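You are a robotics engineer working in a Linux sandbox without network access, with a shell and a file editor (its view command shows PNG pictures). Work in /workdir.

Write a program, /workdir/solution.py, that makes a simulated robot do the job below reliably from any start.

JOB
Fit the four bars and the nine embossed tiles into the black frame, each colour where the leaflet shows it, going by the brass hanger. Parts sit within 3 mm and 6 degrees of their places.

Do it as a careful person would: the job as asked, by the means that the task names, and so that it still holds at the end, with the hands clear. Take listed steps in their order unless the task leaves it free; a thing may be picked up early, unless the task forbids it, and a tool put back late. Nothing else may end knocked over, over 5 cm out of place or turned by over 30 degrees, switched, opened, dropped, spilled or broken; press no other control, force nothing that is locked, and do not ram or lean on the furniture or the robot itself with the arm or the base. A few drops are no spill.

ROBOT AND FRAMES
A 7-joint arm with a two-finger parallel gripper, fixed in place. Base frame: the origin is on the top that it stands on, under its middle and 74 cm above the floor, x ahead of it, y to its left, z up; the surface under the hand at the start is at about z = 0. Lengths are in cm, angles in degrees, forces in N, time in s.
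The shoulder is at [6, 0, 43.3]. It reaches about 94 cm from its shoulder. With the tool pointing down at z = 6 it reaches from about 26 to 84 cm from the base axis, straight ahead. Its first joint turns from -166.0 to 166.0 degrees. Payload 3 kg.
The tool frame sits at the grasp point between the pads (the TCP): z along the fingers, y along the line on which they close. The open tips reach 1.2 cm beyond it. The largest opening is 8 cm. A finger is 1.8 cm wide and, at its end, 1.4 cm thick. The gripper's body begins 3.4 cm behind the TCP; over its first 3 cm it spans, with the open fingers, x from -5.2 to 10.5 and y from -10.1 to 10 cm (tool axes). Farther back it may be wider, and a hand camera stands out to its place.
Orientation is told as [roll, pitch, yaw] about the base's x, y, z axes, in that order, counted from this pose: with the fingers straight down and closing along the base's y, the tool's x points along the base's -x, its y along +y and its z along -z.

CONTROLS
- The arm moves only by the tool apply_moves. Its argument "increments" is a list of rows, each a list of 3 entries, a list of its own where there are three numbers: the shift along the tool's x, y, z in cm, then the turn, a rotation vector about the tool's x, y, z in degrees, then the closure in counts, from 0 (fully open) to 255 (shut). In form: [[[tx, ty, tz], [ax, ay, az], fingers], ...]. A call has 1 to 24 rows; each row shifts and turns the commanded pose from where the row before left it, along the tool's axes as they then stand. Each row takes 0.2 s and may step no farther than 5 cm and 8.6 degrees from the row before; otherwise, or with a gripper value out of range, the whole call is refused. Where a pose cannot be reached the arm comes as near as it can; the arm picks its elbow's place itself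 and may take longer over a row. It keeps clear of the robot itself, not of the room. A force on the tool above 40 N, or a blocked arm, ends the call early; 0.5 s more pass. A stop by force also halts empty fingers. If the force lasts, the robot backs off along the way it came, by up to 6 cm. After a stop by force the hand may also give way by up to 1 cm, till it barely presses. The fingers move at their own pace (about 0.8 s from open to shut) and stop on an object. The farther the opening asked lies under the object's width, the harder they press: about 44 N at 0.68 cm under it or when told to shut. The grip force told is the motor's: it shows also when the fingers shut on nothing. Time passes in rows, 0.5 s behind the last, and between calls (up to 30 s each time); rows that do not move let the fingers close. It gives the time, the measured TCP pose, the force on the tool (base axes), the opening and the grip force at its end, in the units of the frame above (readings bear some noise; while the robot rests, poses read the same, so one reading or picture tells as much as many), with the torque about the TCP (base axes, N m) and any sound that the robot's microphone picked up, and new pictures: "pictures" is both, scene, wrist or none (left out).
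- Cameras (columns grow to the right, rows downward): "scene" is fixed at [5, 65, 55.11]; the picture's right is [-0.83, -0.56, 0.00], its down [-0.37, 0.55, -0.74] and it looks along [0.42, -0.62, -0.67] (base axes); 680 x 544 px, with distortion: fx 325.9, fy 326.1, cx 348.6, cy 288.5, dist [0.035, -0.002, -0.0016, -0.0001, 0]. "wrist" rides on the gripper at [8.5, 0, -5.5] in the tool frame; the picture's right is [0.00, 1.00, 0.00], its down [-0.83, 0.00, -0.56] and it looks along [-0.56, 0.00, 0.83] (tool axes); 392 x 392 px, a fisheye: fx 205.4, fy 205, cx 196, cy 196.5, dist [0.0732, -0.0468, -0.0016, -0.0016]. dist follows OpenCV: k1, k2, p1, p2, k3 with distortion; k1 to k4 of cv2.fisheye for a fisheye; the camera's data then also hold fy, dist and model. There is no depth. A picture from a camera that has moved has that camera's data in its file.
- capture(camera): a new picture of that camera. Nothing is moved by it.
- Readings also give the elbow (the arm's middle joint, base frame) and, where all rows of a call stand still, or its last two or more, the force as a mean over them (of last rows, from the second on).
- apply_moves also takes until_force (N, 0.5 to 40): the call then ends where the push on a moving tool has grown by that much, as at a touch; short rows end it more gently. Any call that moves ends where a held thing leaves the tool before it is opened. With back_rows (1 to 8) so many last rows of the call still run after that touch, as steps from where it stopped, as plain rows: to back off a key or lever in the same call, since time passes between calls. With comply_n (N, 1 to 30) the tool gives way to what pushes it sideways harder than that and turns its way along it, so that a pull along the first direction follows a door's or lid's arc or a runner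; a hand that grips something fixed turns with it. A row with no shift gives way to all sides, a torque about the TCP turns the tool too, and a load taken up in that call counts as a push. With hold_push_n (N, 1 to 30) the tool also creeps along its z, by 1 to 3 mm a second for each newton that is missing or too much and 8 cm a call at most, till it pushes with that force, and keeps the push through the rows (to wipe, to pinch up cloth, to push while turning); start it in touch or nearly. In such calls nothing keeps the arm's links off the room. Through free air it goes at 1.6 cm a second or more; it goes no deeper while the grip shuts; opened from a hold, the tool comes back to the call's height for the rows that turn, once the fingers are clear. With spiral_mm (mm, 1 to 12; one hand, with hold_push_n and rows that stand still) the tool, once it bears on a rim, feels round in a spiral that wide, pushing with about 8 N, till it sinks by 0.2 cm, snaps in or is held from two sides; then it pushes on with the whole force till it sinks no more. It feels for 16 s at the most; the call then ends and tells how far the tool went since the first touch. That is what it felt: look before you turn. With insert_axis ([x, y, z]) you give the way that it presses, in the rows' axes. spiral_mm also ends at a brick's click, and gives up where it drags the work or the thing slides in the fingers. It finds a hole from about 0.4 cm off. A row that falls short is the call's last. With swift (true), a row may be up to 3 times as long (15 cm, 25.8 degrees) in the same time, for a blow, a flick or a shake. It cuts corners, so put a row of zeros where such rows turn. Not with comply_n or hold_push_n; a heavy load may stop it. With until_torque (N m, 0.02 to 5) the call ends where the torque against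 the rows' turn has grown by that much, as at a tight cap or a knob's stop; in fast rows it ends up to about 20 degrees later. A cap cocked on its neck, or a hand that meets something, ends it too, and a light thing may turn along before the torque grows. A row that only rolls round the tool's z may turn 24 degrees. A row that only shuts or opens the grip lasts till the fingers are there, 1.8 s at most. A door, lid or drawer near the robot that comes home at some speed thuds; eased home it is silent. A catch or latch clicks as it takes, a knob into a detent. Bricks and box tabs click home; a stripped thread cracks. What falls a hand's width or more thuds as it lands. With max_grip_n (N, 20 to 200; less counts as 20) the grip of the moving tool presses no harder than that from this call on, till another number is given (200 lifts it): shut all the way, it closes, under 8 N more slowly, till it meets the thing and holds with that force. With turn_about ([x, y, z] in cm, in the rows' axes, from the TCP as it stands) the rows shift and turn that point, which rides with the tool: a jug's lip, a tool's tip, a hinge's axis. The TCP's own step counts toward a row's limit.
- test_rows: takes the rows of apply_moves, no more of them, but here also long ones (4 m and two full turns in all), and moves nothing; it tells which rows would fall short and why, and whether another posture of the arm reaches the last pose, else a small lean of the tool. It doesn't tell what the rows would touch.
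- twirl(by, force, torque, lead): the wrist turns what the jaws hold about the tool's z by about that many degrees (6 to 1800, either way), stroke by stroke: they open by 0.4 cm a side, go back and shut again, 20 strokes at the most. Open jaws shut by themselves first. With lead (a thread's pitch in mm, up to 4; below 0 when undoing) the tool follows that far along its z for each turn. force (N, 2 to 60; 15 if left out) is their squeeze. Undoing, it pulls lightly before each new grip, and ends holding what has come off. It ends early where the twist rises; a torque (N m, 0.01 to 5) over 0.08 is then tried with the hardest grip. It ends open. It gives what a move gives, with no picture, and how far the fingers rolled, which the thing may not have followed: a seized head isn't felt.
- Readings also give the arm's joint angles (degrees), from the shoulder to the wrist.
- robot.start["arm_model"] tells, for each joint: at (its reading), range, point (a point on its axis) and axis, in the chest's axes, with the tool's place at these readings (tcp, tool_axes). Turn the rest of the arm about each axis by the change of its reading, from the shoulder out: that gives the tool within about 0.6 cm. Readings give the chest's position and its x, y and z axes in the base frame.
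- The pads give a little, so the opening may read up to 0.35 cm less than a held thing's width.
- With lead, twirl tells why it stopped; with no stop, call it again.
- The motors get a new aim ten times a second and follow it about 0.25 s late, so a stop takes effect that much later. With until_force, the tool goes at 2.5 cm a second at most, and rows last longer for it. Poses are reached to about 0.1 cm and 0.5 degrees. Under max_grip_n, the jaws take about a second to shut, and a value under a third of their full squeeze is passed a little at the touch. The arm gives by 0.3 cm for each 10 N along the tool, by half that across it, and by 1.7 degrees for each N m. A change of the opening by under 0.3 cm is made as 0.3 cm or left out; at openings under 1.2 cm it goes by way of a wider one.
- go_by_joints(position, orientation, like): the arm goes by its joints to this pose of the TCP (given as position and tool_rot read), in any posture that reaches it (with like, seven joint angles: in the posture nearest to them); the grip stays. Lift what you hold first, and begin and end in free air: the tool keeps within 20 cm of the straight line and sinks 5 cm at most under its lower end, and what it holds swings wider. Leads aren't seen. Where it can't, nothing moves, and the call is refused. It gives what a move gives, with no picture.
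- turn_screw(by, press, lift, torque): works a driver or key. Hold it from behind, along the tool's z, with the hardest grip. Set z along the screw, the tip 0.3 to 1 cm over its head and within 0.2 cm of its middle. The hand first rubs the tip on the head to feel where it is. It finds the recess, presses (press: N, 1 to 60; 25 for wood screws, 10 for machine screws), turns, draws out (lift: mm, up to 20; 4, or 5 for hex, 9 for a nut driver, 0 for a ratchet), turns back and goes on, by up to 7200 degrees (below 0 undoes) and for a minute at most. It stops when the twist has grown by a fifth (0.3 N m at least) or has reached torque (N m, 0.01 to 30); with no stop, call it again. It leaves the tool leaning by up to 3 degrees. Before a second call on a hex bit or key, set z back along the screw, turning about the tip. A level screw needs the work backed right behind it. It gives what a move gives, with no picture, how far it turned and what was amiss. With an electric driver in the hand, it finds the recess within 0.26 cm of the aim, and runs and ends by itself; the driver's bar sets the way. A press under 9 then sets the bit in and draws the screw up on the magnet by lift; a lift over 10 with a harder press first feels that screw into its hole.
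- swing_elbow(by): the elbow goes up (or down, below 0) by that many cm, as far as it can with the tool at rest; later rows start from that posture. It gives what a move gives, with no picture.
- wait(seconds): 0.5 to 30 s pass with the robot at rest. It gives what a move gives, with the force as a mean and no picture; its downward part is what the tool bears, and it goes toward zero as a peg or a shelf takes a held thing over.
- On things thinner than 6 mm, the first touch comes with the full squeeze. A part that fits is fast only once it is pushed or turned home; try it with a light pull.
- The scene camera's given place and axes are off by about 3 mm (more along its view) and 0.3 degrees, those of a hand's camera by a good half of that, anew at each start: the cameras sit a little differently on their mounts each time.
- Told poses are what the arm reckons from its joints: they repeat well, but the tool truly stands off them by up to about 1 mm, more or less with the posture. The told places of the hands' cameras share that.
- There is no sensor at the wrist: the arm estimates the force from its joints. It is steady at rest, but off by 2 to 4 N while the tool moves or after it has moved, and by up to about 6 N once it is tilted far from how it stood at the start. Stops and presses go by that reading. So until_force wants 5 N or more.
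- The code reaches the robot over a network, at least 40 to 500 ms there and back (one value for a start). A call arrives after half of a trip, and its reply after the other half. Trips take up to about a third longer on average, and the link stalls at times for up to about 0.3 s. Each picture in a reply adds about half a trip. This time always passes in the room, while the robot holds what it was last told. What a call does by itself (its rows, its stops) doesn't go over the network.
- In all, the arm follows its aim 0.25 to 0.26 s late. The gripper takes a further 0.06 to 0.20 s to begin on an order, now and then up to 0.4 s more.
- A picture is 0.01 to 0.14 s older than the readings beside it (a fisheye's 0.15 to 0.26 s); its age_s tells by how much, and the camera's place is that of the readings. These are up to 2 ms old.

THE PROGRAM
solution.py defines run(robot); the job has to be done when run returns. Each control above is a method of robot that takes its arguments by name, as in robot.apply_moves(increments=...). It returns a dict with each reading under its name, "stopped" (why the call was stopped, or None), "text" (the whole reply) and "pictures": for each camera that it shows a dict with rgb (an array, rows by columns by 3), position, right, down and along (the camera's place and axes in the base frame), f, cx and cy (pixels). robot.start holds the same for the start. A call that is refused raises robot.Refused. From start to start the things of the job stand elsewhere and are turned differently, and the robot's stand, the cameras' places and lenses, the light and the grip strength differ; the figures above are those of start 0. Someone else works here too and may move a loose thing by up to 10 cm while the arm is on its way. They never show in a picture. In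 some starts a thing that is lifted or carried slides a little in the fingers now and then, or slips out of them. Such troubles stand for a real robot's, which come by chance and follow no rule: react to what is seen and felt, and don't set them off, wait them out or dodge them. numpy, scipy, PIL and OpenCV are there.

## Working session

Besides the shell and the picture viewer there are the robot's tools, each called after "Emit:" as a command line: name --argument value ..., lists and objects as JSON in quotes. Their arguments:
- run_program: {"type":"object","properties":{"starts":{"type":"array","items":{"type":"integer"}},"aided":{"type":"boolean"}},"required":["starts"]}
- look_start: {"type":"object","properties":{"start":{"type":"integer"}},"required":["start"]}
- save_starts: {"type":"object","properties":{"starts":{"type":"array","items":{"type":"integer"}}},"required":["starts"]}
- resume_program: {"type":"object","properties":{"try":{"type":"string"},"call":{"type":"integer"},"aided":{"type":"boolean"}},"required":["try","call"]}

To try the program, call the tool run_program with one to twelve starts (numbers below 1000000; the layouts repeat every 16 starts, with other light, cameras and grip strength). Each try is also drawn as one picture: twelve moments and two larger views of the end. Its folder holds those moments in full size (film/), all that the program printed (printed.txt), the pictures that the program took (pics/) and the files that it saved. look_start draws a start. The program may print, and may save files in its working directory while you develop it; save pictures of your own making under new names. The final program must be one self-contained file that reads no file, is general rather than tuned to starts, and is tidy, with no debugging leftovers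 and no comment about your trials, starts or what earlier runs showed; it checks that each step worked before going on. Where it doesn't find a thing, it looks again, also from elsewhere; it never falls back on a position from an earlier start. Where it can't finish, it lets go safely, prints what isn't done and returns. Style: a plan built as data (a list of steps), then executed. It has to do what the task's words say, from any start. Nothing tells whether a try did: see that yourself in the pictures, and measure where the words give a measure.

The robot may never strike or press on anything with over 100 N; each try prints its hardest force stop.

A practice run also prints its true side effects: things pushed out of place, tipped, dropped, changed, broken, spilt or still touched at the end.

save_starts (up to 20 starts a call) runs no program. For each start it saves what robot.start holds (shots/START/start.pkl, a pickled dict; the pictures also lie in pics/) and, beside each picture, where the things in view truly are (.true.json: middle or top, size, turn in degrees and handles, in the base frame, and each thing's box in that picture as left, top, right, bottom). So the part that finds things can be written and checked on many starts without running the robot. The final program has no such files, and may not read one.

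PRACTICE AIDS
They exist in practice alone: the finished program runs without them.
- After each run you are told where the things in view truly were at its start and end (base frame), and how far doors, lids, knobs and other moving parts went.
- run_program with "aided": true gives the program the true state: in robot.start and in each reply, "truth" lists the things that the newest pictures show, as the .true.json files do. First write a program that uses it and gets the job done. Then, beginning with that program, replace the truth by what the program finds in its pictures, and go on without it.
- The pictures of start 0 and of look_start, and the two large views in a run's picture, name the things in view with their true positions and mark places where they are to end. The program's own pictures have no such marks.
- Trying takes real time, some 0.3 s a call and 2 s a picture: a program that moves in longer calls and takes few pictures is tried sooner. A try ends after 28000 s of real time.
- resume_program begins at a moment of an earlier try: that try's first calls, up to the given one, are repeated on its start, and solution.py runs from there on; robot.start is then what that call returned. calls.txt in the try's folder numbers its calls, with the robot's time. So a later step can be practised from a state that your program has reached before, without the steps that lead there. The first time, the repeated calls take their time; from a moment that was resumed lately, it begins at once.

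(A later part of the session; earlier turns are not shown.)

```bash
cd /workdir && cat src/c_arm.py src/d_bench.py
```

```text
# ---------------------------------------------------------------- the arm

SHOULDER = np.array([6.0, 0.0, 43.3])
YAW_MIDDLE = 45      # the middle of the wrist's range, counted from the way the arm points
FULL_OPENING = 8.0


def radii(points):
    return np.linalg.norm((points - SHOULDER)[..., :2], axis=-1)


def azimuth(T):
    x, y, _ = T[:3, 3] - SHOULDER
    return np.degrees(np.arctan2(y, x))


def cramp(T):
    """By how much the wrist comes nearer to the shoulder than the elbow likes."""
    wrist = backed(T, 20.7)[:3, 3] - SHOULDER
    inward = np.cross(T[:3, 2], np.cross(wrist * (1, 1, 0), T[:3, 2]))
    return max(0.0, 22 - np.linalg.norm(wrist - 8.8 * unit(inward)))


def yaw_and_lean(T):
    """Splits a tool pose's turn into a yaw that the wrist can wind to and the lean that is left."""
    turn = Rotation.from_matrix((T @ TOOL_DOWN)[:3, :3])
    yaw = 2 * np.degrees(np.arctan2(*turn.as_quat()[2:]))
    middle = azimuth(T) + YAW_MIDDLE
    return middle + wrap(yaw - middle), offsets(spin(-yaw) @ T @ TOOL_DOWN)[3:]


def between(start, end, step=4.5, turn=8.0):
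    """Tool poses on a straight line after start, up to end."""
    (yaw0, lean0), (yaw1, lean1) = yaw_and_lean(start), yaw_and_lean(end)
    shift = end[:3, 3] - start[:3, 3]
    count = int(max(np.linalg.norm(shift) / step, (abs(yaw1 - yaw0) + np.linalg.norm(lean1 - lean0)) / turn)) + 1
    return [pose(start[:3, 3] + t * shift, (0, 0, yaw0 + t * (yaw1 - yaw0)))
            @ pose(turn=lean0 + t * (lean1 - lean0)) @ TOOL_DOWN for t in np.arange(1, count + 1) / count]


def along(stops, **pace):
    return [T for start, end in zip(stops, stops[1:]) for T in between(start, end, **pace)]


class Linkage:
    """The arm's joints. Postures come in stacks, each a row of seven angles."""

    END_MARGINS = np.array([10, 10, 90, 1.3, 80, 4, 8])

    def __init__(self, start):
        model, chest = start["arm_model"], np.array(start["chest position"])
        self.known, (self.low, self.high) = np.array(model["at"]), np.transpose(model["range"])
        self.points, self.axes = (model["point"] + chest)[:, None], unit(np.array(model["axis"]))[:, None]
        turn = Rotation.from_matrix(np.transpose(model["tool_axes"]))
        self.tool = pose(model["tcp"] + chest, turn.as_rotvec(degrees=True))
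        self.twists = np.zeros((7, 4, 4))
        self.twists[:, :3, :3] = np.cross(np.eye(3), self.axes)
        self.twists[:, :3, 3] = np.cross(self.points, self.axes)[:, 0]

    def lay_out(self, postures):
        """For each posture: the tool's pose, and a point on each joint's axis and its direction."""
        change = np.radians(postures - self.known)[..., None, None]
        turns = np.eye(4) + np.sin(change) * self.twists + (1 - np.cos(change)) * self.twists @ self.twists
        chain = np.stack(list(itertools.accumulate(turns.swapaxes(0, 1), np.matmul)), 1)
        axes = self.axes @ chain[..., :3, :3].swapaxes(-1, -2)
        return chain[:, -1] @ self.tool, carry(chain, self.points)[:, :, 0], axes[:, :, 0]

    def slopes(self, postures):
        """The tool's poses, and how they shift and turn with each joint."""
        tools, points, axes = self.lay_out(postures)
        shifts = np.radians(np.cross(axes, tools[:, None, :3, 3] - points))
        return tools, np.concatenate([shifts, axes], -1).swapaxes(1, 2)

    def follow(self, postures, poses):
        """The postures at each of the poses, if the arm gets from one to the next by the least joint motion."""
        for T in poses:
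            for _ in range(2):
                tools, slopes = self.slopes(postures)
                misses = np.hstack([(T - tools)[:, :3, 3], offsets(T @ inverse(tools))[:, 3:]])
                postures = postures + (np.linalg.pinv(slopes) @ misses[..., None])[..., 0]
            yield postures

    def swivelled(self, posture, by):
        """Postures that differ from one by so many degrees, with the tool staying about where it is."""
        idle = np.linalg.svd(self.slopes(posture[None])[1][0])[2][-1]
        return posture + np.outer(by, idle * np.sign(idle[2]))

    def plain(self, T, swivel):
        """The posture for a tool pose with the elbow high, or swivelled from there to one side."""
        way = azimuth(T)
        postures = np.array([[way, 10, 0, 150, 0, 20, way - yaw_and_lean(T)[0]]])
        *_, postures = self.follow(postures, between(self.lay_out(postures)[0][0], T))
        for _ in range(6):
            postures = next(self.follow(self.swivelled(postures[0], [swivel / 6]), [T]))
        return postures[0]

    def ease(self, postures):
        """By how many degrees the joints keep off their ends, beyond a margin."""
        return (np.minimum(postures - self.low, self.high - postures) - self.END_MARGINS).min()

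    def knuckles(self, postures):
        """The middles of the balls that stand for the elbow, and of those for the wrist."""
        _, points, axes = self.lay_out(postures)
        return [np.concatenate([points[:, joint] + aside * axes[:, joint] for aside in asides])
                for joint, asides in ((3, (-5.5, 5.5)), (5, (0, 7.5)))]


class Arm:
    """Moves the tool to poses in the base frame and keeps the last readings."""

    def __init__(self, robot, room):
        self.robot, self.room = robot, room     # room tells how near some points come to the walls and the leaflet
        self.reading = robot.start
        self.linkage = Linkage(robot.start)
        self.aim = self.tool
        self.asked = FULL_OPENING

    @property
    def tool(self):
        T = pose(self.reading["position"])
        T[:3, :3] = Rotation.from_euler("xyz", self.reading["tool_rot"], degrees=True).as_matrix()
        return T @ TOOL_DOWN

    @property
    def opening(self):
        return self.reading["opening"]

    @property
    def posture(self):
        return np.array(self.reading["joint angles"])

    @property
    def twisted(self):
        """Whether the elbow or the wrist has swung far to one side, from where less is in reach."""
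        return abs(self.posture[2]) > 25 or abs(self.posture[4]) > 45

    def holds(self, part):
        return abs(self.opening - part.width + 0.1) < 0.35

    def rows(self, poses):
        closure = int(round(255 * (1 - self.asked / FULL_OPENING)))
        steps = [offsets(inverse(a) @ b).tolist() for a, b in zip([self.aim] + poses, poses)]
        return [[step[:3], step[3:], closure] for step in steps]

    def link_room(self, postures):
        """The room that elbow and wrist have beyond their margins, from the walls, the arm's foot and the table."""
        elbows, wrists = self.linkage.knuckles(postures)
        return min(self.room(np.concatenate([elbows, wrists])) - 8, radii(wrists).min() - 14.5, wrists[:, 2].min() - 14)

    def at_ease(self, stops, slack=0.0):
        """Whether the joints will keep off their ends and the links off the room, or at least get no nearer."""
        poses = along([self.aim, *stops])
        doubt = min(len(poses) / 3, 7)
        forecast = self.linkage.follow(self.linkage.swivelled(self.posture, (-doubt, 0, doubt)), [self.aim, *poses])
        spares = (np.array([self.linkage.ease(postures), self.link_room(postures)]) for postures in forecast)
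        least = np.minimum(next(spares) - 0.2, -slack)
        return all((spare >= least).all() for spare in spares)

    def reaches(self, stops, slack=0.0):
        """Whether the stops are well within reach: at the edge of it, the arm may throw its elbow sideways."""
        if not self.at_ease(stops, slack):
            return False
        nearer = [pose((0.4 * slack - 0.7) * (unit((T[:3, 3] - SHOULDER) * (1, 1, 0)) + (0, 0, 1))) @ T for T in stops]
        try:
            answer = self.robot.test_rows(increments=self.rows(along([self.aim, *nearer], step=25, turn=60)))
        except self.robot.Refused:
            return False
        return "fall short" not in answer["text"]

    def imagined(self, T, swivel):
        """The arm as it would stand after a swing to T, for forecasts only."""
        other = copy.copy(self)
        other.aim, other.reading = T, {"joint angles": self.linkage.plain(T, swivel)}
        other.reaches = other.at_ease
        return other

    def move(self, *stops, step=4.5, turn=8.0, rest=0, picture=False, **guards):
        """Goes through the stops and rests for some rows; tells whether it got there."""
        poses = along([self.aim, *stops], step=step, turn=turn)
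        poses += (poses[-1:] or [self.aim]) * rest
        size = 14 if step > 4 else 24
        while poses:
            batch, poses = poses[:size], poses[size:]
            extra = {"pictures": "wrist"} if picture and not poses else {}
            self.reading = self.robot.apply_moves(increments=self.rows(batch), **guards, **extra)
            self.aim = batch[-1]
            if self.reading["stopped"] or "out of reach" in self.reading["text"]:
                self.aim = self.tool
                return False
            if poses and not self.at_ease(poses[:size], 1.3):
                note("off the forecast", np.round(self.posture))  # dev
                return False
        if apart(self.aim, self.tool) > 0.2:
            self.aim = self.tool
        return True

    def grip(self, opening):
        self.asked = opening
        self.move(rest=1)
        self.move(rest=2)

    def swing(self, goal, swivel, passable):
        """Goes by the joints to the plain posture at the goal, if all on the way is passable; tells whether it did."""
        postures = np.linspace(self.posture, self.linkage.plain(goal, swivel), 30)
        if (self.link_room(postures) < min(self.link_room(postures[:1]) - 0.2, 0)
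                or not all(map(passable, self.linkage.lay_out(postures)[0]))):
            return False
        turn = Rotation.from_matrix((goal @ TOOL_DOWN)[:3, :3]).as_euler("xyz", degrees=True)
        try:
            self.reading = self.robot.go_by_joints(position=goal[:3, 3].tolist(), orientation=turn.tolist(),
                                                   like=postures[-1].tolist())
        except self.robot.Refused:
            return False
        self.aim = self.tool
        return not self.reading["stopped"]

# ---------------------------------------------------------------- room to move

@dataclass(frozen=True)
class Margins:
    tips: float     # between the fingers, or a part in them, and what lies on the table
    body: float     # between all else


SWINGING = Margins(1.2, 1.4)
TRAVELLING = Margins(0.5, 0.9)
PLANNED = Margins(0.15, 0.9)
RELEASING = Margins(0.15, 0.35)
LEAST = Margins(0.05, 0.35)


class Bench:
    """What is known of the things on the table, and the room that they leave the hand."""

    def __init__(self):
        self.leaflet = Thing("paper", LEAFLET)
        self.frame = Thing("black", FRAME)
        self.parts = [Thing(kind, shape) for kind, shape in [("dark", DARK_BAR), ("pale", PALE_BAR)] * 2]
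        self.parts += [Thing(colour, TILE) for colour in COLOURS]
        self.hanger_seen = False
        self.ends = (-np.inf, np.inf)       # the y of the walls to the right and left

    def put_frame(self, T):
        self.frame.pose = T
        for part in self.parts:
            if part.slot is not None:
                part.pose = T @ part.slot

    @property
    def fitted(self):
        return [part for part in self.parts if part.slot is not None]

    def solids(self, but=None):
        return [(thing.shape, thing.pose) for thing in [self.frame, *self.parts]
                if thing is not but and thing.pose is not None]

    def gap(self, points, but=None):
        """How near the points come to the table and the things that lie on it."""
        nearest = points[:, 2].min()
        for shape, T in self.solids(but):
            local = (points - T[:3, 3]) @ T[:3, :3]
            local = local[((local > shape.low - 1.5) & (local < shape.high + 1.5)).all(1)]
            if len(local):
                nearest = min(nearest, shape.distance(local).min())
        return nearest

    def neighbours(self, part):
        """The loose parts within a hand's reach of a part, nearest first."""
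        points = carry(part.pose, part.shape.points)
        gaps = {other: other.shape.distance(carry(inverse(other.pose), points)).min() for other in self.parts
                if other is not part and other.pose is not None and other.slot is None}
        return sorted((other for other in gaps if gaps[other] < 4), key=gaps.get)

    def vacant(self, part, T):
        """Whether the core of a part at T is mostly outside the things known so far."""
        core = carry(T, grid(np.linspace(-0.7, 0.7, 9) * part.shape.high[0], [0]).reshape(-1, 3))
        return np.mean([self.gap(point[None], part) > 0 for point in core]) > 0.5

    def room(self, points):
        """How near the points come to the walls and the leaflet."""
        nearest = min(points[:, 1].min() - self.ends[0], self.ends[1] - points[:, 1].max())
        if self.leaflet.pose is not None:
            nearest = min(nearest, LEAFLET_BULK.distance(carry(inverse(self.leaflet.pose), points)).min())
        return nearest - 0.4

    def spare(self, tool, opening, held=None, grip=None, margins=PLANNED):
        """The room that the hand, and a part held at grip, have beyond their margins; below 0 means too near."""
        body = carry(tool, HAND_POINTS)
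        tips = np.concatenate([carry(T, FINGER.points) for T in finger_poses(tool, opening)])
        if grip is not None:
            tips = np.concatenate([tips, carry(tool @ grip, held.shape.points)])
        everything = np.concatenate([body, tips])
        robot = min(STAND.distance(everything).min(), radii(body).min() - FOOT_RADIUS)
        berth = min(robot, self.room(everything), self.gap(body, held), body[:, 2].min() - BOARD)
        return min(berth - margins.body, self.gap(tips, held) - margins.tips)

    def clear(self, stops, *hand, least=0.0, margins=PLANNED):
        return all(self.spare(T, *hand, margins=margins) >= least for T in reversed(along(stops, step=2, turn=10)))

    def routes(self, start, goal, *hand):
        """Lists of stops that lead clear of everything to the goal, low and direct ones first."""
        least = max(min(0, *[self.spare(T, *hand, margins=TRAVELLING) for T in (start, goal)]), -0.55)
        least = min(least, self.spare(start, *hand, margins=TRAVELLING)) - 0.05
        ends = np.array([start[2, 3], goal[2, 3]])
        profiles = {tuple(levels) for levels in (ends, [min(ends)] * 2, [max(ends)] * 2)}
        found = []
        for rise, lane, (first, last) in itertools.product((0, 1.5, 5), (None, 33, 29, 38), profiles):
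            stops = [moved_to(start, x, first + rise) for x in (None, lane)]
            stops += [moved_to(goal, x, last + rise) for x in (lane, None)] + [goal]
            stops = [T for T, before in zip(stops, [start] + stops) if not np.allclose(T, before)] or [goal]
            way = along([start, *stops], step=4, turn=20)
            found.append((rise + 0.15 * len(way) + 0.3 * sum(map(cramp, way)), stops))
        for _, stops in sorted(found, key=lambda entry: entry[0]):
            if self.clear([start, *stops], *hand, least=least, margins=TRAVELLING):
                yield stops

    def open_ground(self, ground):
        """Where on the ground a thing may lie: off the robot's stand and the leaflet."""
        points = ground.reshape(-1, 3)
        free = STAND.distance(points * (1, 1, 0) + (0, 0, 8)) > 1
        if self.leaflet.pose is not None:
            ahead, aside, _ = carry(inverse(levelled(self.leaflet.pose)), points).T
            free &= (ahead < -0.5) | (np.abs(aside) > 23 + ahead)
        return free.reshape(ground.shape[:-1])

    def free_spots(self, part, near, views):
        """Poses on level ground with room all round where a part can be set down for a while, nearest first."""
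        length, width, half_height = part.shape.high + (1, 1, 0)
        patch = grid(np.linspace(-length, length, 15), np.linspace(-width, width, 7), BOARD).reshape(-1, 3)
        spots = []
        ys = np.arange(self.ends[0] + 20, self.ends[1] - 20, 2)
        for x, y, yaw in itertools.product(range(26, 40, 2), ys, (0,) if part.shape is TILE else (0, 90)):
            points = carry(pose((x, y, 0), (0, 0, yaw)), patch)
            view = min(views, key=lambda view: abs(view.pose[1, 3] - y))
            pixels = view.project(points)
            wood = sample(view.likeness("wood"), pixels).mean()
            if abs(wood - 0.5) > 0.46 and view.shows(pixels).all() and self.gap(points + (0, 0, 0.8)) > 1.4:
                spots.append(pose((x, y, half_height + (BOARD if wood < 0.5 else 0)), (0, 0, yaw)))
        return sorted(spots, key=lambda T: apart(T, near) + 3 * abs(T[0, 3] - 32))


# ---------------------------------------------------------------- grasps

LOOK_BACK = 6.0      # the hand looks at a part from this far behind its grasp,
LOOK_AFTER = 5.5     # and from this far behind where it has let it go
ROLL_OPENING = 1.7   # while one finger rolls a bar, this keeps the other one off it
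PLAYS = [(1.4, 2.1), (1.0, 1.4), (0.8, 0.8)]     # how much wider than a part the hand opens, given so much room
SWING_TOLLS = {0: 1.5, -35: 3, 35: 3, -60: 4.5}      # the cost of first swinging the elbow to that swivel
CARRY = {TILE: 4.0, DARK_BAR: 3.0, PALE_BAR: 3.0}     # height of a carried part's underside
ENTRY = [(-0.18, -0.18, -0.3, 1, 1),     # shifts towards the corner, depth, shares of the roll and of the pitch
         (-0.18, -0.18, 0.21, 1, 1),
         (0.14, -0.18, 0.21, 1, 1),
         (0.19, -0.18, 0.21, 1, 0),
         (0.19, 0.16, 0.21, 1, 0),
         (0.19, 0.24, 0.3, 0, 0)]


@dataclass
class Transfer:
    """A way to take a part and set it down."""
    source: np.ndarray      # the part's pose
    hold: np.ndarray        # the open tool in the part's axes
    grip: np.ndarray        # the part in the shut tool's axes
    goal: np.ndarray        # the part's pose when set down
    opening: float = None
    drop: float = None      # it is let go this far above the goal
    cost: float = None

    @property
    def grasp(self):
        return self.source @ self.hold


def heel(pitch):
    """How far the edge of a leaning finger reaches below the middle of its tip."""
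    return 0.95 * np.sin(np.radians(abs(pitch)))


def square_takes(part):
    """Cost, source, hold and grip of each way to put the pads on the sides of a part that lies face up."""
    shape, leans = part.shape, [(0, pitch) for pitch in (0, 10, -10, 19, -19, 26, -26, 31, -31, 36, -36, 42)]
    shifts, depths = (0, 0.8, -0.8), (1.3, 0.7)
    if shape is not TILE:
        leans += itertools.product((8, -8, 15, -15), (0, 10, -10))
        shifts, depths = shifts + (5.4, -5.4), (0.9,)
    ways = list(itertools.product(leans, shifts, depths))
    if shape is TILE:       # by its raised end, when it has caught on a wall between other tiles
        ways += itertools.product([(0, 19), (0, -19)], (1.2, -1.2), (0.9,))
    for source, ((roll, pitch), shift, depth) in itertools.product(part.pose @ part.turns, ways):
        if depth - heel(pitch) > 0.52:
            hold = backed(tool_pose((shift, 0, shape.high[2] - depth + heel(pitch)), 0, pitch), 1.2)
            cost = 0.1 * abs(pitch) + 0.3 * abs(roll) + 1.5 * np.sqrt(abs(shift)) + 3 * (depths[0] - depth)
            yield cost, source, pose((0, 0, 0.012 * abs(roll)), (roll, 0, 0)) @ hold, inverse(hold)


def turning_takes(part):
    """The same for a tile that is to be turned over: the pads take two upright sides, the fingers aim at its middle."""
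    for source, pitch, short in itertools.product(part.pose @ part.turns, (26, -26, 15, -15, 0, 34, 42), (0, 0.8)):
        upright = np.degrees(np.arctan2(source[2, 0], source[2, 2]))
        hold = backed(pose(turn=(0, upright + pitch, 0)) @ TOOL_DOWN, 1.2 + short)
        if abs(source[2, 1]) < 0.4 and TILE.distance(carry(hold, np.array([[0, 0, 1.2]])))[0] < -0.6:
            yield 0.1 * abs(abs(pitch) - 26) + short, source, hold, inverse(hold)


def rough_takes(part):
    """The same for a tile that no other take suits: the fingers close across it from any side, square to it or not."""
    top = carry(part.pose, TILE.corners)[:, 2].max()
    for yaw, pitch, depth in itertools.product(range(0, 360, 15), (0, 19, -19, 31, -31, 42), (1.3, 1.7)):
        tips = tool_pose((*part.pose[:2, 3], top - depth + heel(pitch)), heading(part.pose) + yaw, pitch)
        hold = inverse(part.pose) @ backed(tips, 1.2)
        skew = np.degrees(np.arccos(min(np.abs(hold[:3, 1]).max(), 1)))
        yield 0.2 * skew + 0.05 * abs(pitch) - depth, part.pose, hold, inverse(hold)


def touching(part, spot, attitude):
    """The poses, one to each side, in which a part that is turned like the attitude touches down on a spot."""
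    poses = [spot @ turn @ pose(turn=offsets(attitude)[3:]) for turn in part.turns]
    return [raised(T, part.underside(spot) - part.underside(T)) for T in poses]


def winding(*tools):
    """A cost for turning the wrist from each of these poses to the next, and for nearing its ends."""
    yaws = np.array([yaw_and_lean(T)[0] - azimuth(T) - YAW_MIDDLE for T in tools])
    return np.abs(np.diff(yaws)).sum() / 200 + np.maximum(np.abs(yaws[1:]) - 135, 0).sum() / 10


def lifted(part, tool, grip):
    """The tool drawn back along its fingers till the part is at carrying height."""
    return backed(tool, max(CARRY[part.shape] - part.underside(tool @ grip), 1.5) / -tool[2, 2])


def hovering(part, goal, grip):
    """The tool with the part at carrying height over its goal."""
    return raised(goal, CARRY[part.shape] - part.underside(goal)) @ inverse(grip)


def ready_pose(bench, grasp):
    """A pose in free air that is turned like a grasp; None if there is none."""
    places = [(x, np.clip(grasp[1, 3] + y, bench.ends[0] + 20, bench.ends[1] - 20), z)
              for y in (0, 10, -10) for x, z in ((36, 16), (36, 21), (40, 21), (32, 16))]
    poses = (pose(place - grasp[:3, 3]) @ grasp for place in places)
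    return next((T for T in poses if cramp(T) == 0 and bench.spare(T, FULL_OPENING, margins=SWINGING) > 0), None)


def release_opening(part):
    return part.width + 0.7


def lowest_drop(bench, part, goal, grip, drops=(0.05, 0.3, 0.5, 0.7, 0.9), margins=PLANNED):
    """How far above its goal a part has to be let go for the fingers to clear its neighbours; None if too far."""
    for drop in drops:
        stops = [raised(goal, drop + height) @ inverse(grip) for height in (6, 0)]
        if bench.clear(stops, release_opening(part), part, margins=margins):
            return drop
    return None


def entry(part, goal, corner):
    """Poses that dip one corner of a part into its place, slide it against the two walls there and level it."""
    roll, pitch = (5, 5) if part.shape is TILE else (14, 1.6)
    x, y = corner
    pivot = part.shape.high * (x, y, -1)
    return [goal @ pose(pivot + (x * ahead, y * aside, RIM - FLOOR - depth))
            @ pose(turn=(-y * roll * rolled, x * pitch * pitched, 0)) @ pose(-pivot)
            for ahead, aside, depth, rolled, pitched in ENTRY]


def rolling(bar, side, shift, pitch):
    """Tool poses that set the inner edge of a pad on a bar's top, near one side, and tip the bar over to that side."""
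    tips = [(shift, side * (0.6 + 1.25 * np.sin(angle) - ROLL_OPENING / 2), 1.25 * np.cos(angle) - 0.6 + heel(pitch))
            for angle in np.radians(range(-16, 45, 10))]
    return [bar.pose @ backed(tool_pose(tip, 0, pitch), 1.2) for tip in tips]


def transfers(bench, part, takes, goals, start, shunned):
    """Ways to bring a part to one of the goals that touch nothing else, best first."""
    queue, openings = [], {}
    for cost, source, hold, grip in takes(part):
        cost += 5 * sum(alike(source @ hold, grasp) for grasp in shunned)
        for goal in [goal @ turn for goal in goals for turn in part.turns]:
            tools = backed(source @ hold, LOOK_BACK), hovering(part, goal, grip)
            if tilt(tools[1] @ TOOL_DOWN) < 46:
                heapq.heappush(queue, (cost + winding(start, *tools) + 0.1 * sum(map(cramp, tools)), len(queue),
                                       Transfer(source, hold, grip, goal)))
    while queue:
        cost, number, way = heapq.heappop(queue)
        if way.drop is not None:
            way.cost = cost
            yield way
            continue
        key, descent = way.grasp.tobytes(), [backed(way.grasp, LOOK_BACK), way.grasp]
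        width = np.ptp(carry(way.grip, part.shape.corners)[:, 1])
        if key not in openings:
            openings[key] = next((width + play for play, room in PLAYS if bench.clear(descent, width + room)), None)
        way.opening = openings[key]
        way.drop = way.opening and lowest_drop(bench, part, way.goal, way.grip)
        if way.drop:
            heapq.heappush(queue, (cost + 2 * way.drop + 2 * (width + 1.4 - way.opening), number, way))
```

```bash
cd /workdir && sed -n 1,300p src/e_job.py
```

```text
# ---------------------------------------------------------------- skills

class Job:
    def __init__(self, robot):
        self.camera, self.bench = Camera(), Bench()
        self.arm = Arm(robot, self.bench.room)
        self.held = self.grip = self.origin = None
        self.unchecked = None       # a part that was let go in the frame and not yet seen or felt to sit home
        self.shaken = False         # something has gone wrong since the last survey
        self.layout = None
        self.overview, self.surveys = [], 0
        self.shunned = []       # grasps that were tried in vain
        self.dropped = {}       # for each tile that may have tumbled: the places that it was carried over

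    # ------------------------------------------------------------ getting about

    @property
    def hand(self):
        return (self.held.width, self.held, self.grip) if self.held else (max(self.arm.opening, self.arm.asked),)

    def go(self, *stops, **options):
        if not self.arm.move(*stops, **options):
            raise Failed(self.arm.reading["stopped"] or "the arm fell short")

    def look(self, *stops):
        self.go(*stops, rest=3, picture=True)
        return View(self.camera, self.arm.reading["pictures"]["wrist"], self.arm.tool, self.arm.opening)

    def look_round(self, T, height, back):
        """Close pictures of a place from as many of four sides as the hand can get to."""
        routes = (self.any_route(tool_pose((*T[:2, 3], height), yaw) @ pose((back, 0, 0)))
                  for yaw in azimuth(T) + np.array([-70, 5, 80, 155]))
        return [self.look(*stops) for stops in routes if stops]

    def route(self, goal, hand=None, before=(), after=(), slack=0.0, arm=None):
        """Stops that lead clear of everything to the goal, in reach with those before and after; or None."""
        arm = arm or self.arm
        routes = itertools.islice(self.bench.routes([arm.aim, *before][-1], goal, *(hand or self.hand)), 5)
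        return next((stops for stops in routes if arm.reaches([*before, *stops, *after], slack)), None)

    def any_route(self, goal):
        """Stops that lead to the goal, if need be with less margin or after unfolding the arm; or None."""
        stops = self.route(goal) or self.route(goal, slack=0.7)
        if stops is None:
            self.unfold()
        return stops or self.route(goal, slack=0.7)

    def sure_route(self, goal):
        stops = self.any_route(goal)
        if stops is None:
            raise Failed("no clear way for the hand")
        return stops

    def edge_towards(self, goal):
        """Shifts the hand a little towards a goal in free air, or else up or outwards; tells whether it did."""
        arm, here = self.arm, self.arm.aim[:3, 3]
        shifts = np.array([goal[:3, 3] - here, (0, 0, max(20 - here[2], 0)), (here - SHOULDER) * (1, 1, 0)])
        for stop in (pose(3 * unit(shift)) @ arm.aim for shift in shifts if np.linalg.norm(shift) > 2):
            if self.bench.clear([arm.aim, stop], *self.hand, margins=LEAST) and arm.at_ease([stop], 1.3):
                return arm.move(stop, step=1)
        return False

    def swing(self, goals, swivel=0):
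        """Takes the hand up to one of the goals in free air and the arm into a plain posture; tells whether it did."""
        arm = self.arm

        def passable(T):
            return self.bench.spare(T, *self.hand, margins=SWINGING) >= least

        for edged in range(6):
            if edged and not self.edge_towards(goals[0]):
                break
            least = min(self.bench.spare(arm.aim, *self.hand, margins=SWINGING) - 0.1, 0)
            if any(arm.swing(T, swivel, passable) for T in goals):
                note("unfolded", edged, swivel, offsets(arm.aim @ TOOL_DOWN).round(), np.round(arm.posture))  # dev
                return True
        note("not unfolded", np.round(arm.posture))  # dev
        return False

    def unfold(self, near=None):
        """Swings the hand upright over the middle of the table, about as far to the side as it is, or as a pose is."""
        near = self.arm.aim if near is None else near
        y = np.clip(near[1, 3], self.bench.ends[0] + 28, self.bench.ends[1] - 28)
        return self.swing([tool_pose((x, y, z), yaw) for x, z in ((38, 19), (37, 24), (33, 17))
                           for yaw in (np.clip(yaw_and_lean(near)[0], -45, 180), 60, 0)])

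    def take_stance(self, T, swivel):
        return self.swing([T], swivel) or any(self.unfold(near) and self.swing([T], swivel) for near in (None, T))

    def back_off(self):
        """Lets go and draws the hand up."""
        if self.arm.asked == 0 and self.arm.opening > 0.5:
            self.arm.grip(min(self.arm.opening + 0.8, FULL_OPENING))
        self.held = self.grip = None
        self.arm.move(backed(self.arm.aim, max(8 - self.arm.aim[2, 3], 0)), step=2)

    # ------------------------------------------------------------ looking

    def take_stock(self):
        """Looks over the whole table and finds the leaflet, the frame and the loose parts."""
        self.survey()
        leaflet = self.bench.leaflet
        if leaflet.pose is None:
            self.camera.balance(self.overview)
            self.bench.ends = table_ends(self.overview)
            note("ends", self.bench.ends)  # dev
        found = find_leaflet(leaflet, self.overview)
        leaflet.pose = leaflet.pose if found is None else found
        if leaflet.pose is None:
            raise Failed("the leaflet is not in sight")
        self.find_frame()
        self.find_parts()

    def survey(self):
        """Pictures of the whole table from above; each survey takes them from other places than the last."""
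        shift, yaw = ((0, 0), (-6, 20), (6, -20))[self.surveys % 3]
        self.surveys += 1
        right, left = self.bench.ends
        places = [tool_pose((x, np.clip(y + shift, right + 17, left - 17), 25), yaw, 12)
                  for x, y in ((35, -8), (35, 12), (32, 34), (28, 54))]
        if self.arm.aim[1, 3] > 23:
            places.reverse()
        self.arm.asked = FULL_OPENING
        if self.bench.leaflet.pose is None:
            self.go(raised(self.arm.aim, max(29 - self.arm.aim[2, 3], 1)))
            self.overview = [self.look(place) for place in places]
        else:
            self.overview = [self.look(*self.sure_route(place)) for place in places]

    def find_frame(self):
        """Finds the frame in the survey; where it is new there, studies it for its hanger and the camera's error."""
        bench, frame = self.bench, self.bench.frame
        guesses = [guess for _, guess in sweep(frame, self.overview, bench.open_ground)[:3]]
        if frame.pose is not None:
            guesses = [frame.pose] + [frame.turned_like(guess, frame.pose) for guess in guesses]
        fits = [fit_edges(FRAME_WALLS, guess, nearest_first(self.overview, guess)[:2], guess, FRAME_SPREAD, (),
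                          (5, 3, 2), bench.fitted) for guess in guesses]
        T, support = max(fits, key=lambda fit: fit[1], default=(None, 0))
        note("frame in survey", np.array([fit[1] for fit in fits]))  # dev
        if support < 0.6:
            raise Failed("the frame is not in sight")
        if bench.hanger_seen and apart(T, frame.pose) < 0.6 and abs(wrap(heading(T) - heading(frame.pose))) < 3:
            return
        bench.hanger_seen = False
        bench.put_frame(T)
        views = self.look_round(T, 11, -2.5)
        if len(views) < 2:
            raise Failed("the frame can't be seen from all round")
        T, support = fit_edges(FRAME_WALLS, T, views, moved_to(levelled(T), z=0), FRAME_SPREAD, (),
                               (8, 5, 3, 2, 1.5), bench.fitted, (0.2,) * 3 + (0.25,) * 3)
        turn = hanger_turn(T, views)
        note("frame", len(views), offsets(T), support, self.camera.error)  # dev
        if support < 0.72 or turn is None:
            raise Failed("the frame's hanger is not in sight")
        bench.hanger_seen = True
        bench.put_frame(T @ turn)

    def find_parts(self):
        """Finds the loose parts in the survey, those of plain colours first."""
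        bench = self.bench
        loose = sorted((part for part in bench.parts if part.slot is None), key=lambda part: part.kind not in HUES)
        for part in loose:
            part.pose = None
        rough = {}
        record('survey', views=self.overview, frame=bench.frame.pose, leaflet=bench.leaflet.pose, slots=[p.slot for p in bench.parts])  # dev
        for part in loose:
            if part.kind not in rough:
                rough[part.kind] = sweep(part, self.overview, bench.open_ground, self.dropped.get(part, ()))
            lift = 1.05 if part.shape is TILE else 0        # it may lie on fitted tiles
            guesses = ((contrast, T) for contrast, T in rough[part.kind] if bench.vacant(part, raised(T, lift)))
            sightings, sighter = [], sight_tumbled if part in self.dropped else sight_lying
            for contrast, guess in itertools.islice(guesses, 4):
                seen = sighter(part, self.overview, guess, np.array(LOOSE_SPREAD[part.shape]), bench.solids())
                if bench.vacant(part, seen.pose) and contrast * seen.grade > 0.06:
                    sightings.append(Sighting(seen.pose, contrast * seen.grade))
            part.pose = best_of(sightings).pose
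            note(part.name, part.pose is not None and offsets(part.pose), np.array([f.grade for f in sightings]))  # dev

    def read_leaflet(self):
        T = self.bench.leaflet.pose
        for ahead, aside, pitch in ((-6, -15, -10), (-8, -12, 0), (-4, -18, -15)):
            stops = self.any_route(levelled(T) @ tool_pose((ahead, aside, 17.5), 0, pitch))
            self.layout = stops and read_leaflet(T, self.look(*stops))
            if self.layout:
                return
        raise Failed("the leaflet can't be read")

    def see_frame(self, view):
        """Brings the frame's pose up to date from a close picture."""
        frame, fitted = self.bench.frame, self.bench.fitted
        flat = moved_to(levelled(frame.pose), z=0)
        loose = [(part.shape, part.pose) for part in self.bench.parts if part.slot is None and part.pose is not None]
        record('frame', view=view, flat=flat, solids=self.bench.solids(frame))  # dev
        fits = [fit_edges(FRAME_WALLS, flat, [view], flat, FRAME_SPREAD, loose, reaches, fitted)
                for reaches in ((3, 2, 1.5), (7, 5, 3, 2, 1.5))]
        if all(support < 0.85 for _, support in fits):      # it may have been nudged
            fits += [fit_edges(FRAME_WALLS, start, [view], flat, FRAME_SPREAD, loose, (4, 3, 2, 1.5), fitted)
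                     for start in flat @ pose(0.45 * np.array([(1, 0, 0), (-1, 0, 0), (0, 1, 0), (0, -1, 0)]))]
        T, support = max(fits, key=lambda fit: fit[1])
        note("  frame", offsets(inverse(frame.pose) @ T), support)  # dev
        if support < 0.66:
            raise Failed("the frame is not where it was")
        self.bench.put_frame(T)

    def see_grip(self, view):
        """Measures how the part lies in the fingers."""
        part, solids = self.held, self.bench.solids(self.held)
        model = Thing("grey", TILE) if part.kind == "silver" else part      # held, its face mirrors the dark hand
        guess, spread = view.tool @ self.grip, np.array(HELD_SPREAD)
        record('grip', view=view, part=part, guess=guess, solids=solids)  # dev
        sightings = [sight(model, [view], guess, guess, spread * (0.3, 1, 0.3, 1, 0.3, 1), solids)]
        for wider, favour in ((1, 0.85), ((2.5, 1, 2, 1, 2.5, 1), 0.75)):      # it may have slid, a little or a lot
            slid = sight_near(model, [view], guess, spread * wider, solids)
            oddness = np.sum((offsets(inverse(guess) @ slid.pose)[::2] / (1.5, 1.5, 20)) ** 2)
            sightings.append(Sighting(slid.pose, favour * slid.grade / (1 + oddness ** 2)))
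        seen = best_of(sightings)
        note("  grip", offsets(inverse(guess) @ seen.pose), np.array([s.grade for s in sightings]))  # dev
        if seen.grade < 0.12:
            raise Failed(f"the {part.name} is not seen in the fingers")
        part.pose, self.grip = seen.pose, inverse(view.tool) @ seen.pose

    def examine(self, part):
        """Looks at a tile from all round, to tell how it lies and which of its two faces is the embossed one."""
        self.arm.asked = FULL_OPENING
        place, solids = moved_to(part.pose, x=max(part.pose[0, 3], 31)), self.bench.solids(part)
        views = self.look_round(place, 9, 2)
        if len(views) < 3:
            views += self.look_round(pose((3, 0, 0)) @ place, 12, 0)
        if views:
            record('round', views=views, part=part, guess=part.pose, solids=solids, tag='')  # dev
            seen = sight_tumbled(part, views, part.pose, np.array(LOOSE_SPREAD[TILE]), solids)
            if seen.grade < 0.15:
                raise Failed(f"the {part.name} is not where it was")
            part.pose = max(seen.pose, seen.pose @ FLIPPED, key=lambda T: embossing(T, views, solids))
            note("examined", part.name, len(views), offsets(part.pose), tilt(part.pose), seen.grade, [round(1000 * embossing(T, views, solids)) for T in (seen.pose, seen.pose @ FLIPPED)])  # dev

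    def looks_seated(self, part, view):
        """Whether a fitted part plainly sits home, and not with an edge caught on a wall."""
        place, solids = self.bench.frame.pose @ part.slot, self.bench.solids(part)
        record('seat', view=view, part=part, place=place, solids=solids)  # dev
        T, support = fit_edges(part.shape, place, [view], place, SEATED_SPREAD, solids, (4, 3, 2, 1.5))
        off = inverse(place) @ T
        highest = carry(off, part.shape.corners)[:, 2].max() - part.shape.high[2]
        seated = support > 0.5 and np.abs(off[:2, 3]).max() < 0.27
        note("  seat", part.name, offsets(off), support, highest)  # dev
        if part.shape is not TILE:
            return seated and highest < 0.45
        home = sight(part, [view], place, place, np.multiply(SEATED_SPREAD, (1, 1, 0.1, 0.2, 0.2, 1)), solids)
        spread = np.multiply(SEATED_SPREAD, (1.5, 1.5, 0.2, 0.7, 0.7, 1))
        caught = best_of(sight(part, [view], guess, guess, spread, solids)
                         for guess in (place @ turn @ ON_EDGE for turn in part.turns))
        note("  home or caught", home.grade, caught.grade)  # dev
        return seated and highest < 0.3 and caught.grade < 0.85 * home.grade

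    # ------------------------------------------------------------ handling

    def approach(self, arm, part, way, known):
        """The stops up to a part, if the arm can follow them and the whole transfer after them; else None."""
        lift, release = lifted(part, way.grasp, way.grip), raised(way.goal, way.drop) @ inverse(way.grip)
        key = np.r_[arm.posture, way.grasp.ravel()].tobytes()
        if key not in known:
            known[key] = self.route(backed(way.grasp, LOOK_BACK), (max(self.arm.opening, way.opening),),
                                    after=[way.grasp, lift], arm=arm)
        return known[key] and self.route(hovering(part, way.goal, way.grip), (part.width, part, way.grip), [
            *known[key], way.grasp, lift], [release, backed(release, LOOK_AFTER)], arm=arm) and known[key]

    def choose(self, part, takes, goals):
        """The best way to bring a part to one of the goals, and the stops up to the part; or None twice.

        Where the joints are the hindrance, the arm swings into a better posture for it."""
        arm, known, stances, swings = self.arm, {}, {}, 0
        tolls = {None: 2 * arm.twisted, **SWING_TOLLS}
        ways = itertools.islice(transfers(self.bench, part, takes, goals, arm.aim, self.shunned), 240)
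        streams = itertools.tee(ways, len(tolls))
        options = [zip(stream, itertools.repeat(swivel)) for stream, swivel in zip(streams, tolls)]
        for way, swivel in heapq.merge(*options, key=lambda option: option[0].cost + tolls[option[1]]):
            if swivel is not None:
                key = way.grasp.tobytes(), swivel
                if key not in stances:
                    ready = ready_pose(self.bench, way.grasp)
                    stances[key] = ready is not None and arm.imagined(ready, swivel)
                if swings > 3 or not stances[key] or not self.approach(stances[key], part, way, known):
                    continue
                swings += 1
                self.take_stance(stances[key].aim, swivel)
                stances[key] = None
            if stops := self.approach(arm, part, way, known):
                return way, stops
        return None, None

    def pick(self, part, goals, takes=square_takes, righted=False):
        """Takes a part in a way that suits one of the goals and gives that goal; None if there is no such way.

        If it is to be righted, a bar is first rolled till its notches face the way they should."""
        arm, bench = self.arm, self.bench
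        for _ in range(4):
            way, approach = self.choose(part, takes, goals())
            if way is None:
                return None
```

```bash
cd /workdir && sed -n 300,564p src/e_job.py; cat src/f_plan.py src/g_run.py
```

```text
                return None
            note(part.name, offsets(way.hold @ TOOL_DOWN), way.opening, way.drop, arm.reading["time_s"])  # dev
            self.shunned.append(way.grasp)
            arm.asked = way.opening
            view = self.look(*approach)
            self.shunned.pop()
            spread = np.multiply(LOOSE_SPREAD[part.shape], 0.15 if part.tumbled else (0.6, 0.6, 0.6, 0.8, 0.8, 0.6))
            record('close', view=view, part=part, guess=way.source, solids=bench.solids(part))  # dev
            seen = (sight_near if part.tumbled else sight_lying)(part, [view], way.source, spread, bench.solids(part))
            note("  seen", offsets(inverse(way.source) @ seen.pose), tilt(seen.pose), seen.grade, np.round(arm.reading["joint angles"]))  # dev
            if seen.grade < 0.2 or apart(seen.pose, way.source) > 1.2:
                raise Failed(f"the {part.name} is not where it was")
            part.pose = self.origin = seen.pose
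            if part.shape is TILE and not part.tumbled and off_colour(part, view):
                raise Failed(f"another tile was taken for the {part.name}")
            if righted and (sides := righting_sides(part, view)):
                if self.roll(part, sides):
                    continue
                return None
            grasp = seen.pose @ way.hold
            lift = lifted(part, grasp, way.grip)
            if (bench.clear([arm.aim, backed(grasp, 3.5), grasp], way.opening, margins=LEAST)
                    and arm.reaches([grasp, lift], 1.0)):
                break
        else:
            return None
        self.shunned.append(grasp)
        self.go(backed(grasp, 3.5))
        if not arm.move(grasp, step=0.5, until_force=8) and apart(arm.tool, grasp) > 0.35:
            note("  met something", tip_height(arm.tool), tip_height(grasp))  # dev
            if tip_height(arm.tool) > BOARD + 0.2:      # a board beside the part still leaves enough of it to hold
                raise Failed(f"the fingers met something on their way to the {part.name}")
        arm.grip(0)
        if not (arm.opening > 1.5 if takes is rough_takes else arm.holds(part)):
            raise Failed(f"the fingers missed the {part.name}")
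        self.shunned.pop()
        self.held, self.grip, part.pose = part, inverse(arm.aim) @ grasp @ way.grip, None
        self.go(lift, step=1.5)
        return way.goal

    def shift(self, part, takes=square_takes, attitude=None):
        """Moves a loose part to free ground, where it is easier to take and in no one's way; tells whether it did.

        With an attitude, it is let go turned like that instead of flat."""
        def goals():
            spots = self.bench.free_spots(part, part.pose, self.overview)
            if attitude is None:
                return spots[:9:4]
            return [T for spot in spots[:29:7] for T in touching(part, spot, attitude)]

        note("staging", part.name, takes.__name__)  # dev
        spot = self.pick(part, goals, takes)
        if spot is not None:
            self.set_down([spot])
        return spot is not None

    def free(self, part):
        """Gets a tile out of a tight place, with no care for how it comes to lie; tells whether it did."""
        if part.shape is not TILE or not self.shift(part, rough_takes, part.pose):
            return False
        self.dropped[part] = [part.pose[:2, 3]]
        return True

    def roll(self, bar, sides):
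        """Rolls a bar that lies on the table or a board on to its next face; tells whether there was room for that."""
        arm = self.arm
        for shift, pitch, side in itertools.product((0, PITCH, -PITCH), (0, 10, -10, 20, -20), sides):
            arc = rolling(bar, side, shift, pitch)
            above = raised(arc[0], 3)
            if bar.pose[2, 3] < BOARD + 0.9 and self.bench.clear([above, *arc], ROLL_OPENING, bar):
                if stops := self.route(above, after=arc, slack=0.5):
                    break
        else:
            return False
        arm.asked = ROLL_OPENING
        self.go(*stops, raised(arc[0], 0.8), rest=3)
        if not arm.move(raised(arc[0], -1), step=0.1, until_force=5):
            pressing = arm.aim[2, 3] - arc[0][2, 3] - 0.42
            arm.move(*[raised(T, pressing) for T in arc], step=0.12, until_force=20)
            note("rolled", side, shift, pitch, pressing, np.array(arm.reading["wrist_force"]), arm.reading["stopped"])  # dev
        self.go(raised(arm.aim, 3), step=1)
        bar.pose = bar.pose @ pose((0, 0.25 * side, 0))
        return True

    def turn_up(self, part):
        """Lays a tile that has tumbled face up again: it is let go so far tipped that it rolls on to the next face."""
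        for _ in range(5):
            self.examine(part)
            if not part.tumbled:
                del self.dropped[part]
                return
            slope = 40 if tilt(part.pose) < 135 else 112
            if not (self.shift(part, turning_takes, pose(turn=(0, slope, 0))) or self.free(part)):
                break
        raise Failed(f"the {part.name} can't be turned face up")

    def insert(self, slot):
        """Eases the held part into its place in the frame and lets go."""
        arm, part, bench = self.arm, self.held, self.bench
        aside = pose((2.2 if part.shape is DARK_BAR else 0, 0, 0))      # so that its end shows against the floor
        for attempt in range(4):
            view = self.look(*self.sure_route(hovering(part, bench.frame.pose @ slot @ aside, self.grip)))
            self.see_grip(view)
            self.see_frame(view)
            goal = bench.frame.pose @ slot
            drop = (lowest_drop(bench, part, goal, self.grip, np.arange(0.1, 1.05, 0.1), RELEASING)
                    or lowest_drop(bench, part, goal, self.grip, [1.0], LEAST))
            if drop is None:
                raise Failed(f"the {part.name} lies askew in the fingers")
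            went_in = self.ease_in(goal, drop, attempt)
            if not arm.holds(part):
                raise Failed(f"the {part.name} has left the fingers")
            if went_in:
                arm.grip(release_opening(part))
                self.held = self.grip = None
                part.slot, part.pose, self.unchecked = slot, goal, part
                return
            self.go(raised(arm.aim, 1.5), step=0.7)
        raise Failed(f"the {part.name} does not go in")

    def ease_in(self, goal, drop, attempt):
        """One try to get the held part down to where it is let go; each try leads with another corner."""
        arm, part = self.arm, self.held
        push = np.array([1, 1]) * (-1 if part.shape is TILE else 1)      # bars and tiles nudge the frame opposite ways
        corners = sorted(itertools.product((1, -1), repeat=2), key=lambda corner: -push @ goal[:2, :2] @ corner)
        for corner in corners[attempt:] + corners[:attempt]:
            stops = [T @ inverse(self.grip) for T in entry(part, goal, corner)]
            stops = [moved_to(stops[0], z=arm.aim[2, 3] + 0.2), *stops]
            if (self.bench.clear([arm.aim, *stops], part.width, part, least=-0.05, margins=LEAST)
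                    and arm.reaches(stops, 1.2)):
                break
        else:
            corner = None  # dev
            stops = [raised(goal, RIM - FLOOR + height) @ inverse(self.grip) for height in (1, 0.3)]
        self.go(*stops[:2], step=1)
        if not all(arm.move(stop, step=0.15, turn=3, until_force=12) for stop in stops[2:]):
            note("  entry stopped", corner, np.array(arm.reading["wrist_force"]))  # dev
            return False
        bottom = moved_to(stops[-1], z=(raised(goal, drop) @ inverse(self.grip))[2, 3])
        for sways in ((), (0, -0.12, 0.12, -0.2, 0.2, 0)):
            arm.move(*[raised(arm.aim, -0.12) @ pose((sway, 0, 0)) for sway in sways], step=0.05)
            arm.move(bottom, step=0.15, until_force=5)
            left = arm.tool[2, 3] - bottom[2, 3]
            note("  in", corner, drop, left, np.array(arm.reading["wrist_force"]))  # dev
            if left < (0.15 if part.shape is TILE else 0.3):
                return True
            if not arm.holds(part):
                break
        return False

    def set_down(self, spots):
        """Puts the held part down on the first of the spots that the hand can get to."""
        arm, part = self.arm, self.held
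        now, floor = arm.aim @ self.grip, -0.3
        for goal in [part.turned_like(spot, now) @ turn for turn in part.turns for spot in spots]:
            drop = lowest_drop(self.bench, part, goal, self.grip, (0.05, 0.3, 0.5), LEAST)
            stops = drop and self.route(hovering(part, goal, self.grip), after=[goal @ inverse(self.grip)], slack=0.5)
            if stops:
                self.go(*stops)
                floor = part.underside(goal) + drop - 0.3
                break
        note("set down", offsets(arm.aim @ self.grip))  # dev
        arm.move(raised(arm.aim, floor - part.underside(arm.aim @ self.grip)), step=0.3, until_force=5)
        part.pose = arm.tool @ self.grip
        self.back_off()

    def let_go(self):
        """Puts down what the fingers still hold, on free ground or where it came from, and draws the hand up."""
        part = self.held
        if part:
            if part.shape is TILE:
                self.dropped[part] = np.linspace(self.origin[:2, 3], self.arm.aim[:2, 3], 9)
            self.arm.move(rest=3)
            if self.arm.opening > 0.5:
                self.arm.move(lifted(part, self.arm.aim, self.grip), step=1.5)
            if self.arm.opening > 0.5:
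                self.set_down([*self.bench.free_spots(part, self.arm.aim, self.overview)[:12:3], self.origin])
        self.back_off()

    def feels_seated(self, part, slot):
        """Presses a part down with the shut fingers and tells whether its top is then as high as it should be."""
        arm = self.arm
        for shift in (0,) if part.shape is TILE else (-PITCH, PITCH):
            top = self.bench.frame.pose @ slot @ pose((shift, 0, part.shape.high[2]))
            tips = (top @ tool_pose((0, 0, 0), yaw, pitch) for pitch in (0, 15, -15) for yaw in range(0, 360, 90))
            arm.asked = 0
            for tip in tips:
                touch = backed(tip, 0.8)
                stops = self.bench.spare(touch, 0, part) > 0 and self.route(backed(tip, 5.5), after=[touch], slack=0.7)
                if stops:
                    break
            else:
                raise Failed(f"the {part.name} can't be reached")
            self.go(*stops, rest=3)
            arm.move(backed(tip, 0.6), step=0.2, until_force=10)
            proud = tip_height(arm.tool) - top[2, 3]
            note("  press", part.name, proud)  # dev
            self.back_off()
            if abs(proud) > 0.3:
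                return False
        return True

    def confirm(self, part, views):
        """Makes sure, by sight or else by touch, that a fitted part sits home; if not, it counts as loose again."""
        if not any(self.looks_seated(part, view) for view in views) and not self.feels_seated(part, part.slot):
            part.slot = None
            raise Failed(f"the {part.name} does not sit in its place")
        self.unchecked = None

    # ------------------------------------------------------------ the steps

    def fit(self, kind, slot):
        """Fits a part of this kind at this pose in the frame's axes."""
        bench = self.bench
        for part in bench.fitted:
            if apart(part.slot, slot) < 0.5:
                if part is self.unchecked:
                    self.confirm(part, [])
                return
        parts = [part for part in bench.parts if part.kind == kind and part.slot is None and part.pose is not None]
        if not parts:
            raise Failed("the part is not in sight")
        place = bench.frame.pose @ slot
        part = min(parts, key=lambda part: apart(part.pose, place))
        if part in self.dropped:
            self.turn_up(part)
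        off = np.abs(offsets(inverse(place) @ part.turned_like(part.pose, place)))
        if (off < (0.5, 0.5, 0.5, 12, 12, 7)).all() and self.feels_seated(part, slot):      # it fell into its place
            part.slot, part.pose = slot, place
            return
        movable = [part, *bench.neighbours(part)[:2]]
        while (goal := self.pick(part, lambda: [bench.frame.pose @ slot], righted=part.shape is not TILE)) is None:
            shifted = next((other for other in movable if self.shift(other)), None)
            if shifted is None:
                self.shunned.clear()
                self.free(part)
                raise Failed(f"the {part.name} could not be taken where it lay")
            movable = [] if shifted is part else [other for other in movable if other is not shifted]
        self.insert(inverse(bench.frame.pose) @ goal)
        self.shunned.clear()
        view = self.look(backed(self.arm.aim, LOOK_AFTER))
        self.see_frame(view)
        self.confirm(part, [view])

    def inspect(self):
        """Checks from two sides that every tile still sits in its place."""
        T, views = self.bench.frame.pose, []
        self.arm.asked = FULL_OPENING
        for yaw in azimuth(T) + np.array([0, 90]):
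            views.append(self.look(*self.sure_route(tool_pose((*T[:2, 3], 12), yaw) @ pose((-2.5, 0, 0)))))
            self.see_frame(views[-1])
        for part in self.bench.parts:
            if part.shape is TILE and part.slot is not None:
                self.confirm(part, views)

    def recover(self):
        self.let_go()
        self.take_stock()
        self.shaken = False

    def retire(self):
        """Leaves the hand empty and well clear of everything."""
        self.let_go()
        if self.arm.aim[2, 3] < 18 and not self.unfold():
            raise Failed("no clear way for the hand")

# ---------------------------------------------------------------- the plan

@dataclass
class Step:
    name: str
    skill: Callable         # a method of Job; it raises Failed unless it has seen or felt that it worked
    details: tuple = ()
    vital: bool = True      # the later steps can't be done without it


OPENING = [Step("look over the table", Job.take_stock), Step("read the leaflet", Job.read_leaflet)]
CLOSING = [Step("clear the hand", Job.retire)]


def building_plan(colours, pale_towards_hanger):
    """The leaflet's order: dark bars, pale bars, then the tiles row by row from the hanger's side.

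    The places are in the frame's axes, whose x points to the hanger."""
    yaw = 0 if pale_towards_hanger else 90
    plan = [Step(f"fit the {which} {kind} bar", Job.fit, (kind, spin(turn) @ pose((0, side * PITCH / 2, FLOOR + 0.6))))
            for kind, turn in (("dark", yaw - 90), ("pale", yaw)) for which, side in (("first", 1), ("second", -1))]
    for row, column in itertools.product((1, 0, -1), (1, -1, 0)):
        colour, slot = colours[row, column], pose((PITCH * row, PITCH * column, FLOOR + 1.1))
        plan.append(Step(f"fit the {colour} tile", Job.fit, (colour, slot), vital=False))
    return plan


def attempt(job, step, tries=6):
    """Does a step; after a mishap the hand is freed and the table looked over before anything else is tried."""
    for _ in range(tries):
        try:
            if job.shaken:
                job.recover()
            step.skill(job, *step.details)
            return True
        except (Failed, job.arm.robot.Refused, ValueError) as trouble:
            if not isinstance(trouble, Failed): import traceback; print('CRASH', traceback.format_exc())  # dev
            print(f"Trouble at '{step.name}': {trouble}")
            job.shaken = True
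    return False


def execute(job, plan):
    """Does the steps in their order and gives those that are left undone."""
    undone = []
    for number, step in enumerate(plan):
        if not attempt(job, step):
            if step.vital:
                return undone + plan[number:]
            undone.append(step)
    return undone


def run(robot):
    job = Job(robot)
    undone = execute(job, OPENING)
    if not undone:
        plan = building_plan(*job.layout) + [Step("check the panel", Job.inspect, vital=False)]
        for _ in range(2):
            undone = execute(job, plan)
            if all(part.slot is not None for part in job.bench.parts):
                break
    job.shaken = False
    undone += execute(job, CLOSING)
    missing = [part.name for part in job.bench.parts if part.slot is None]
    if undone:
        print("Not done:", ", ".join(step.name for step in undone))
    if missing:
        print("Not in the frame:", ", ".join(missing))
    if not undone and not missing:
        print("All four bars and nine tiles sit in the frame.")
```

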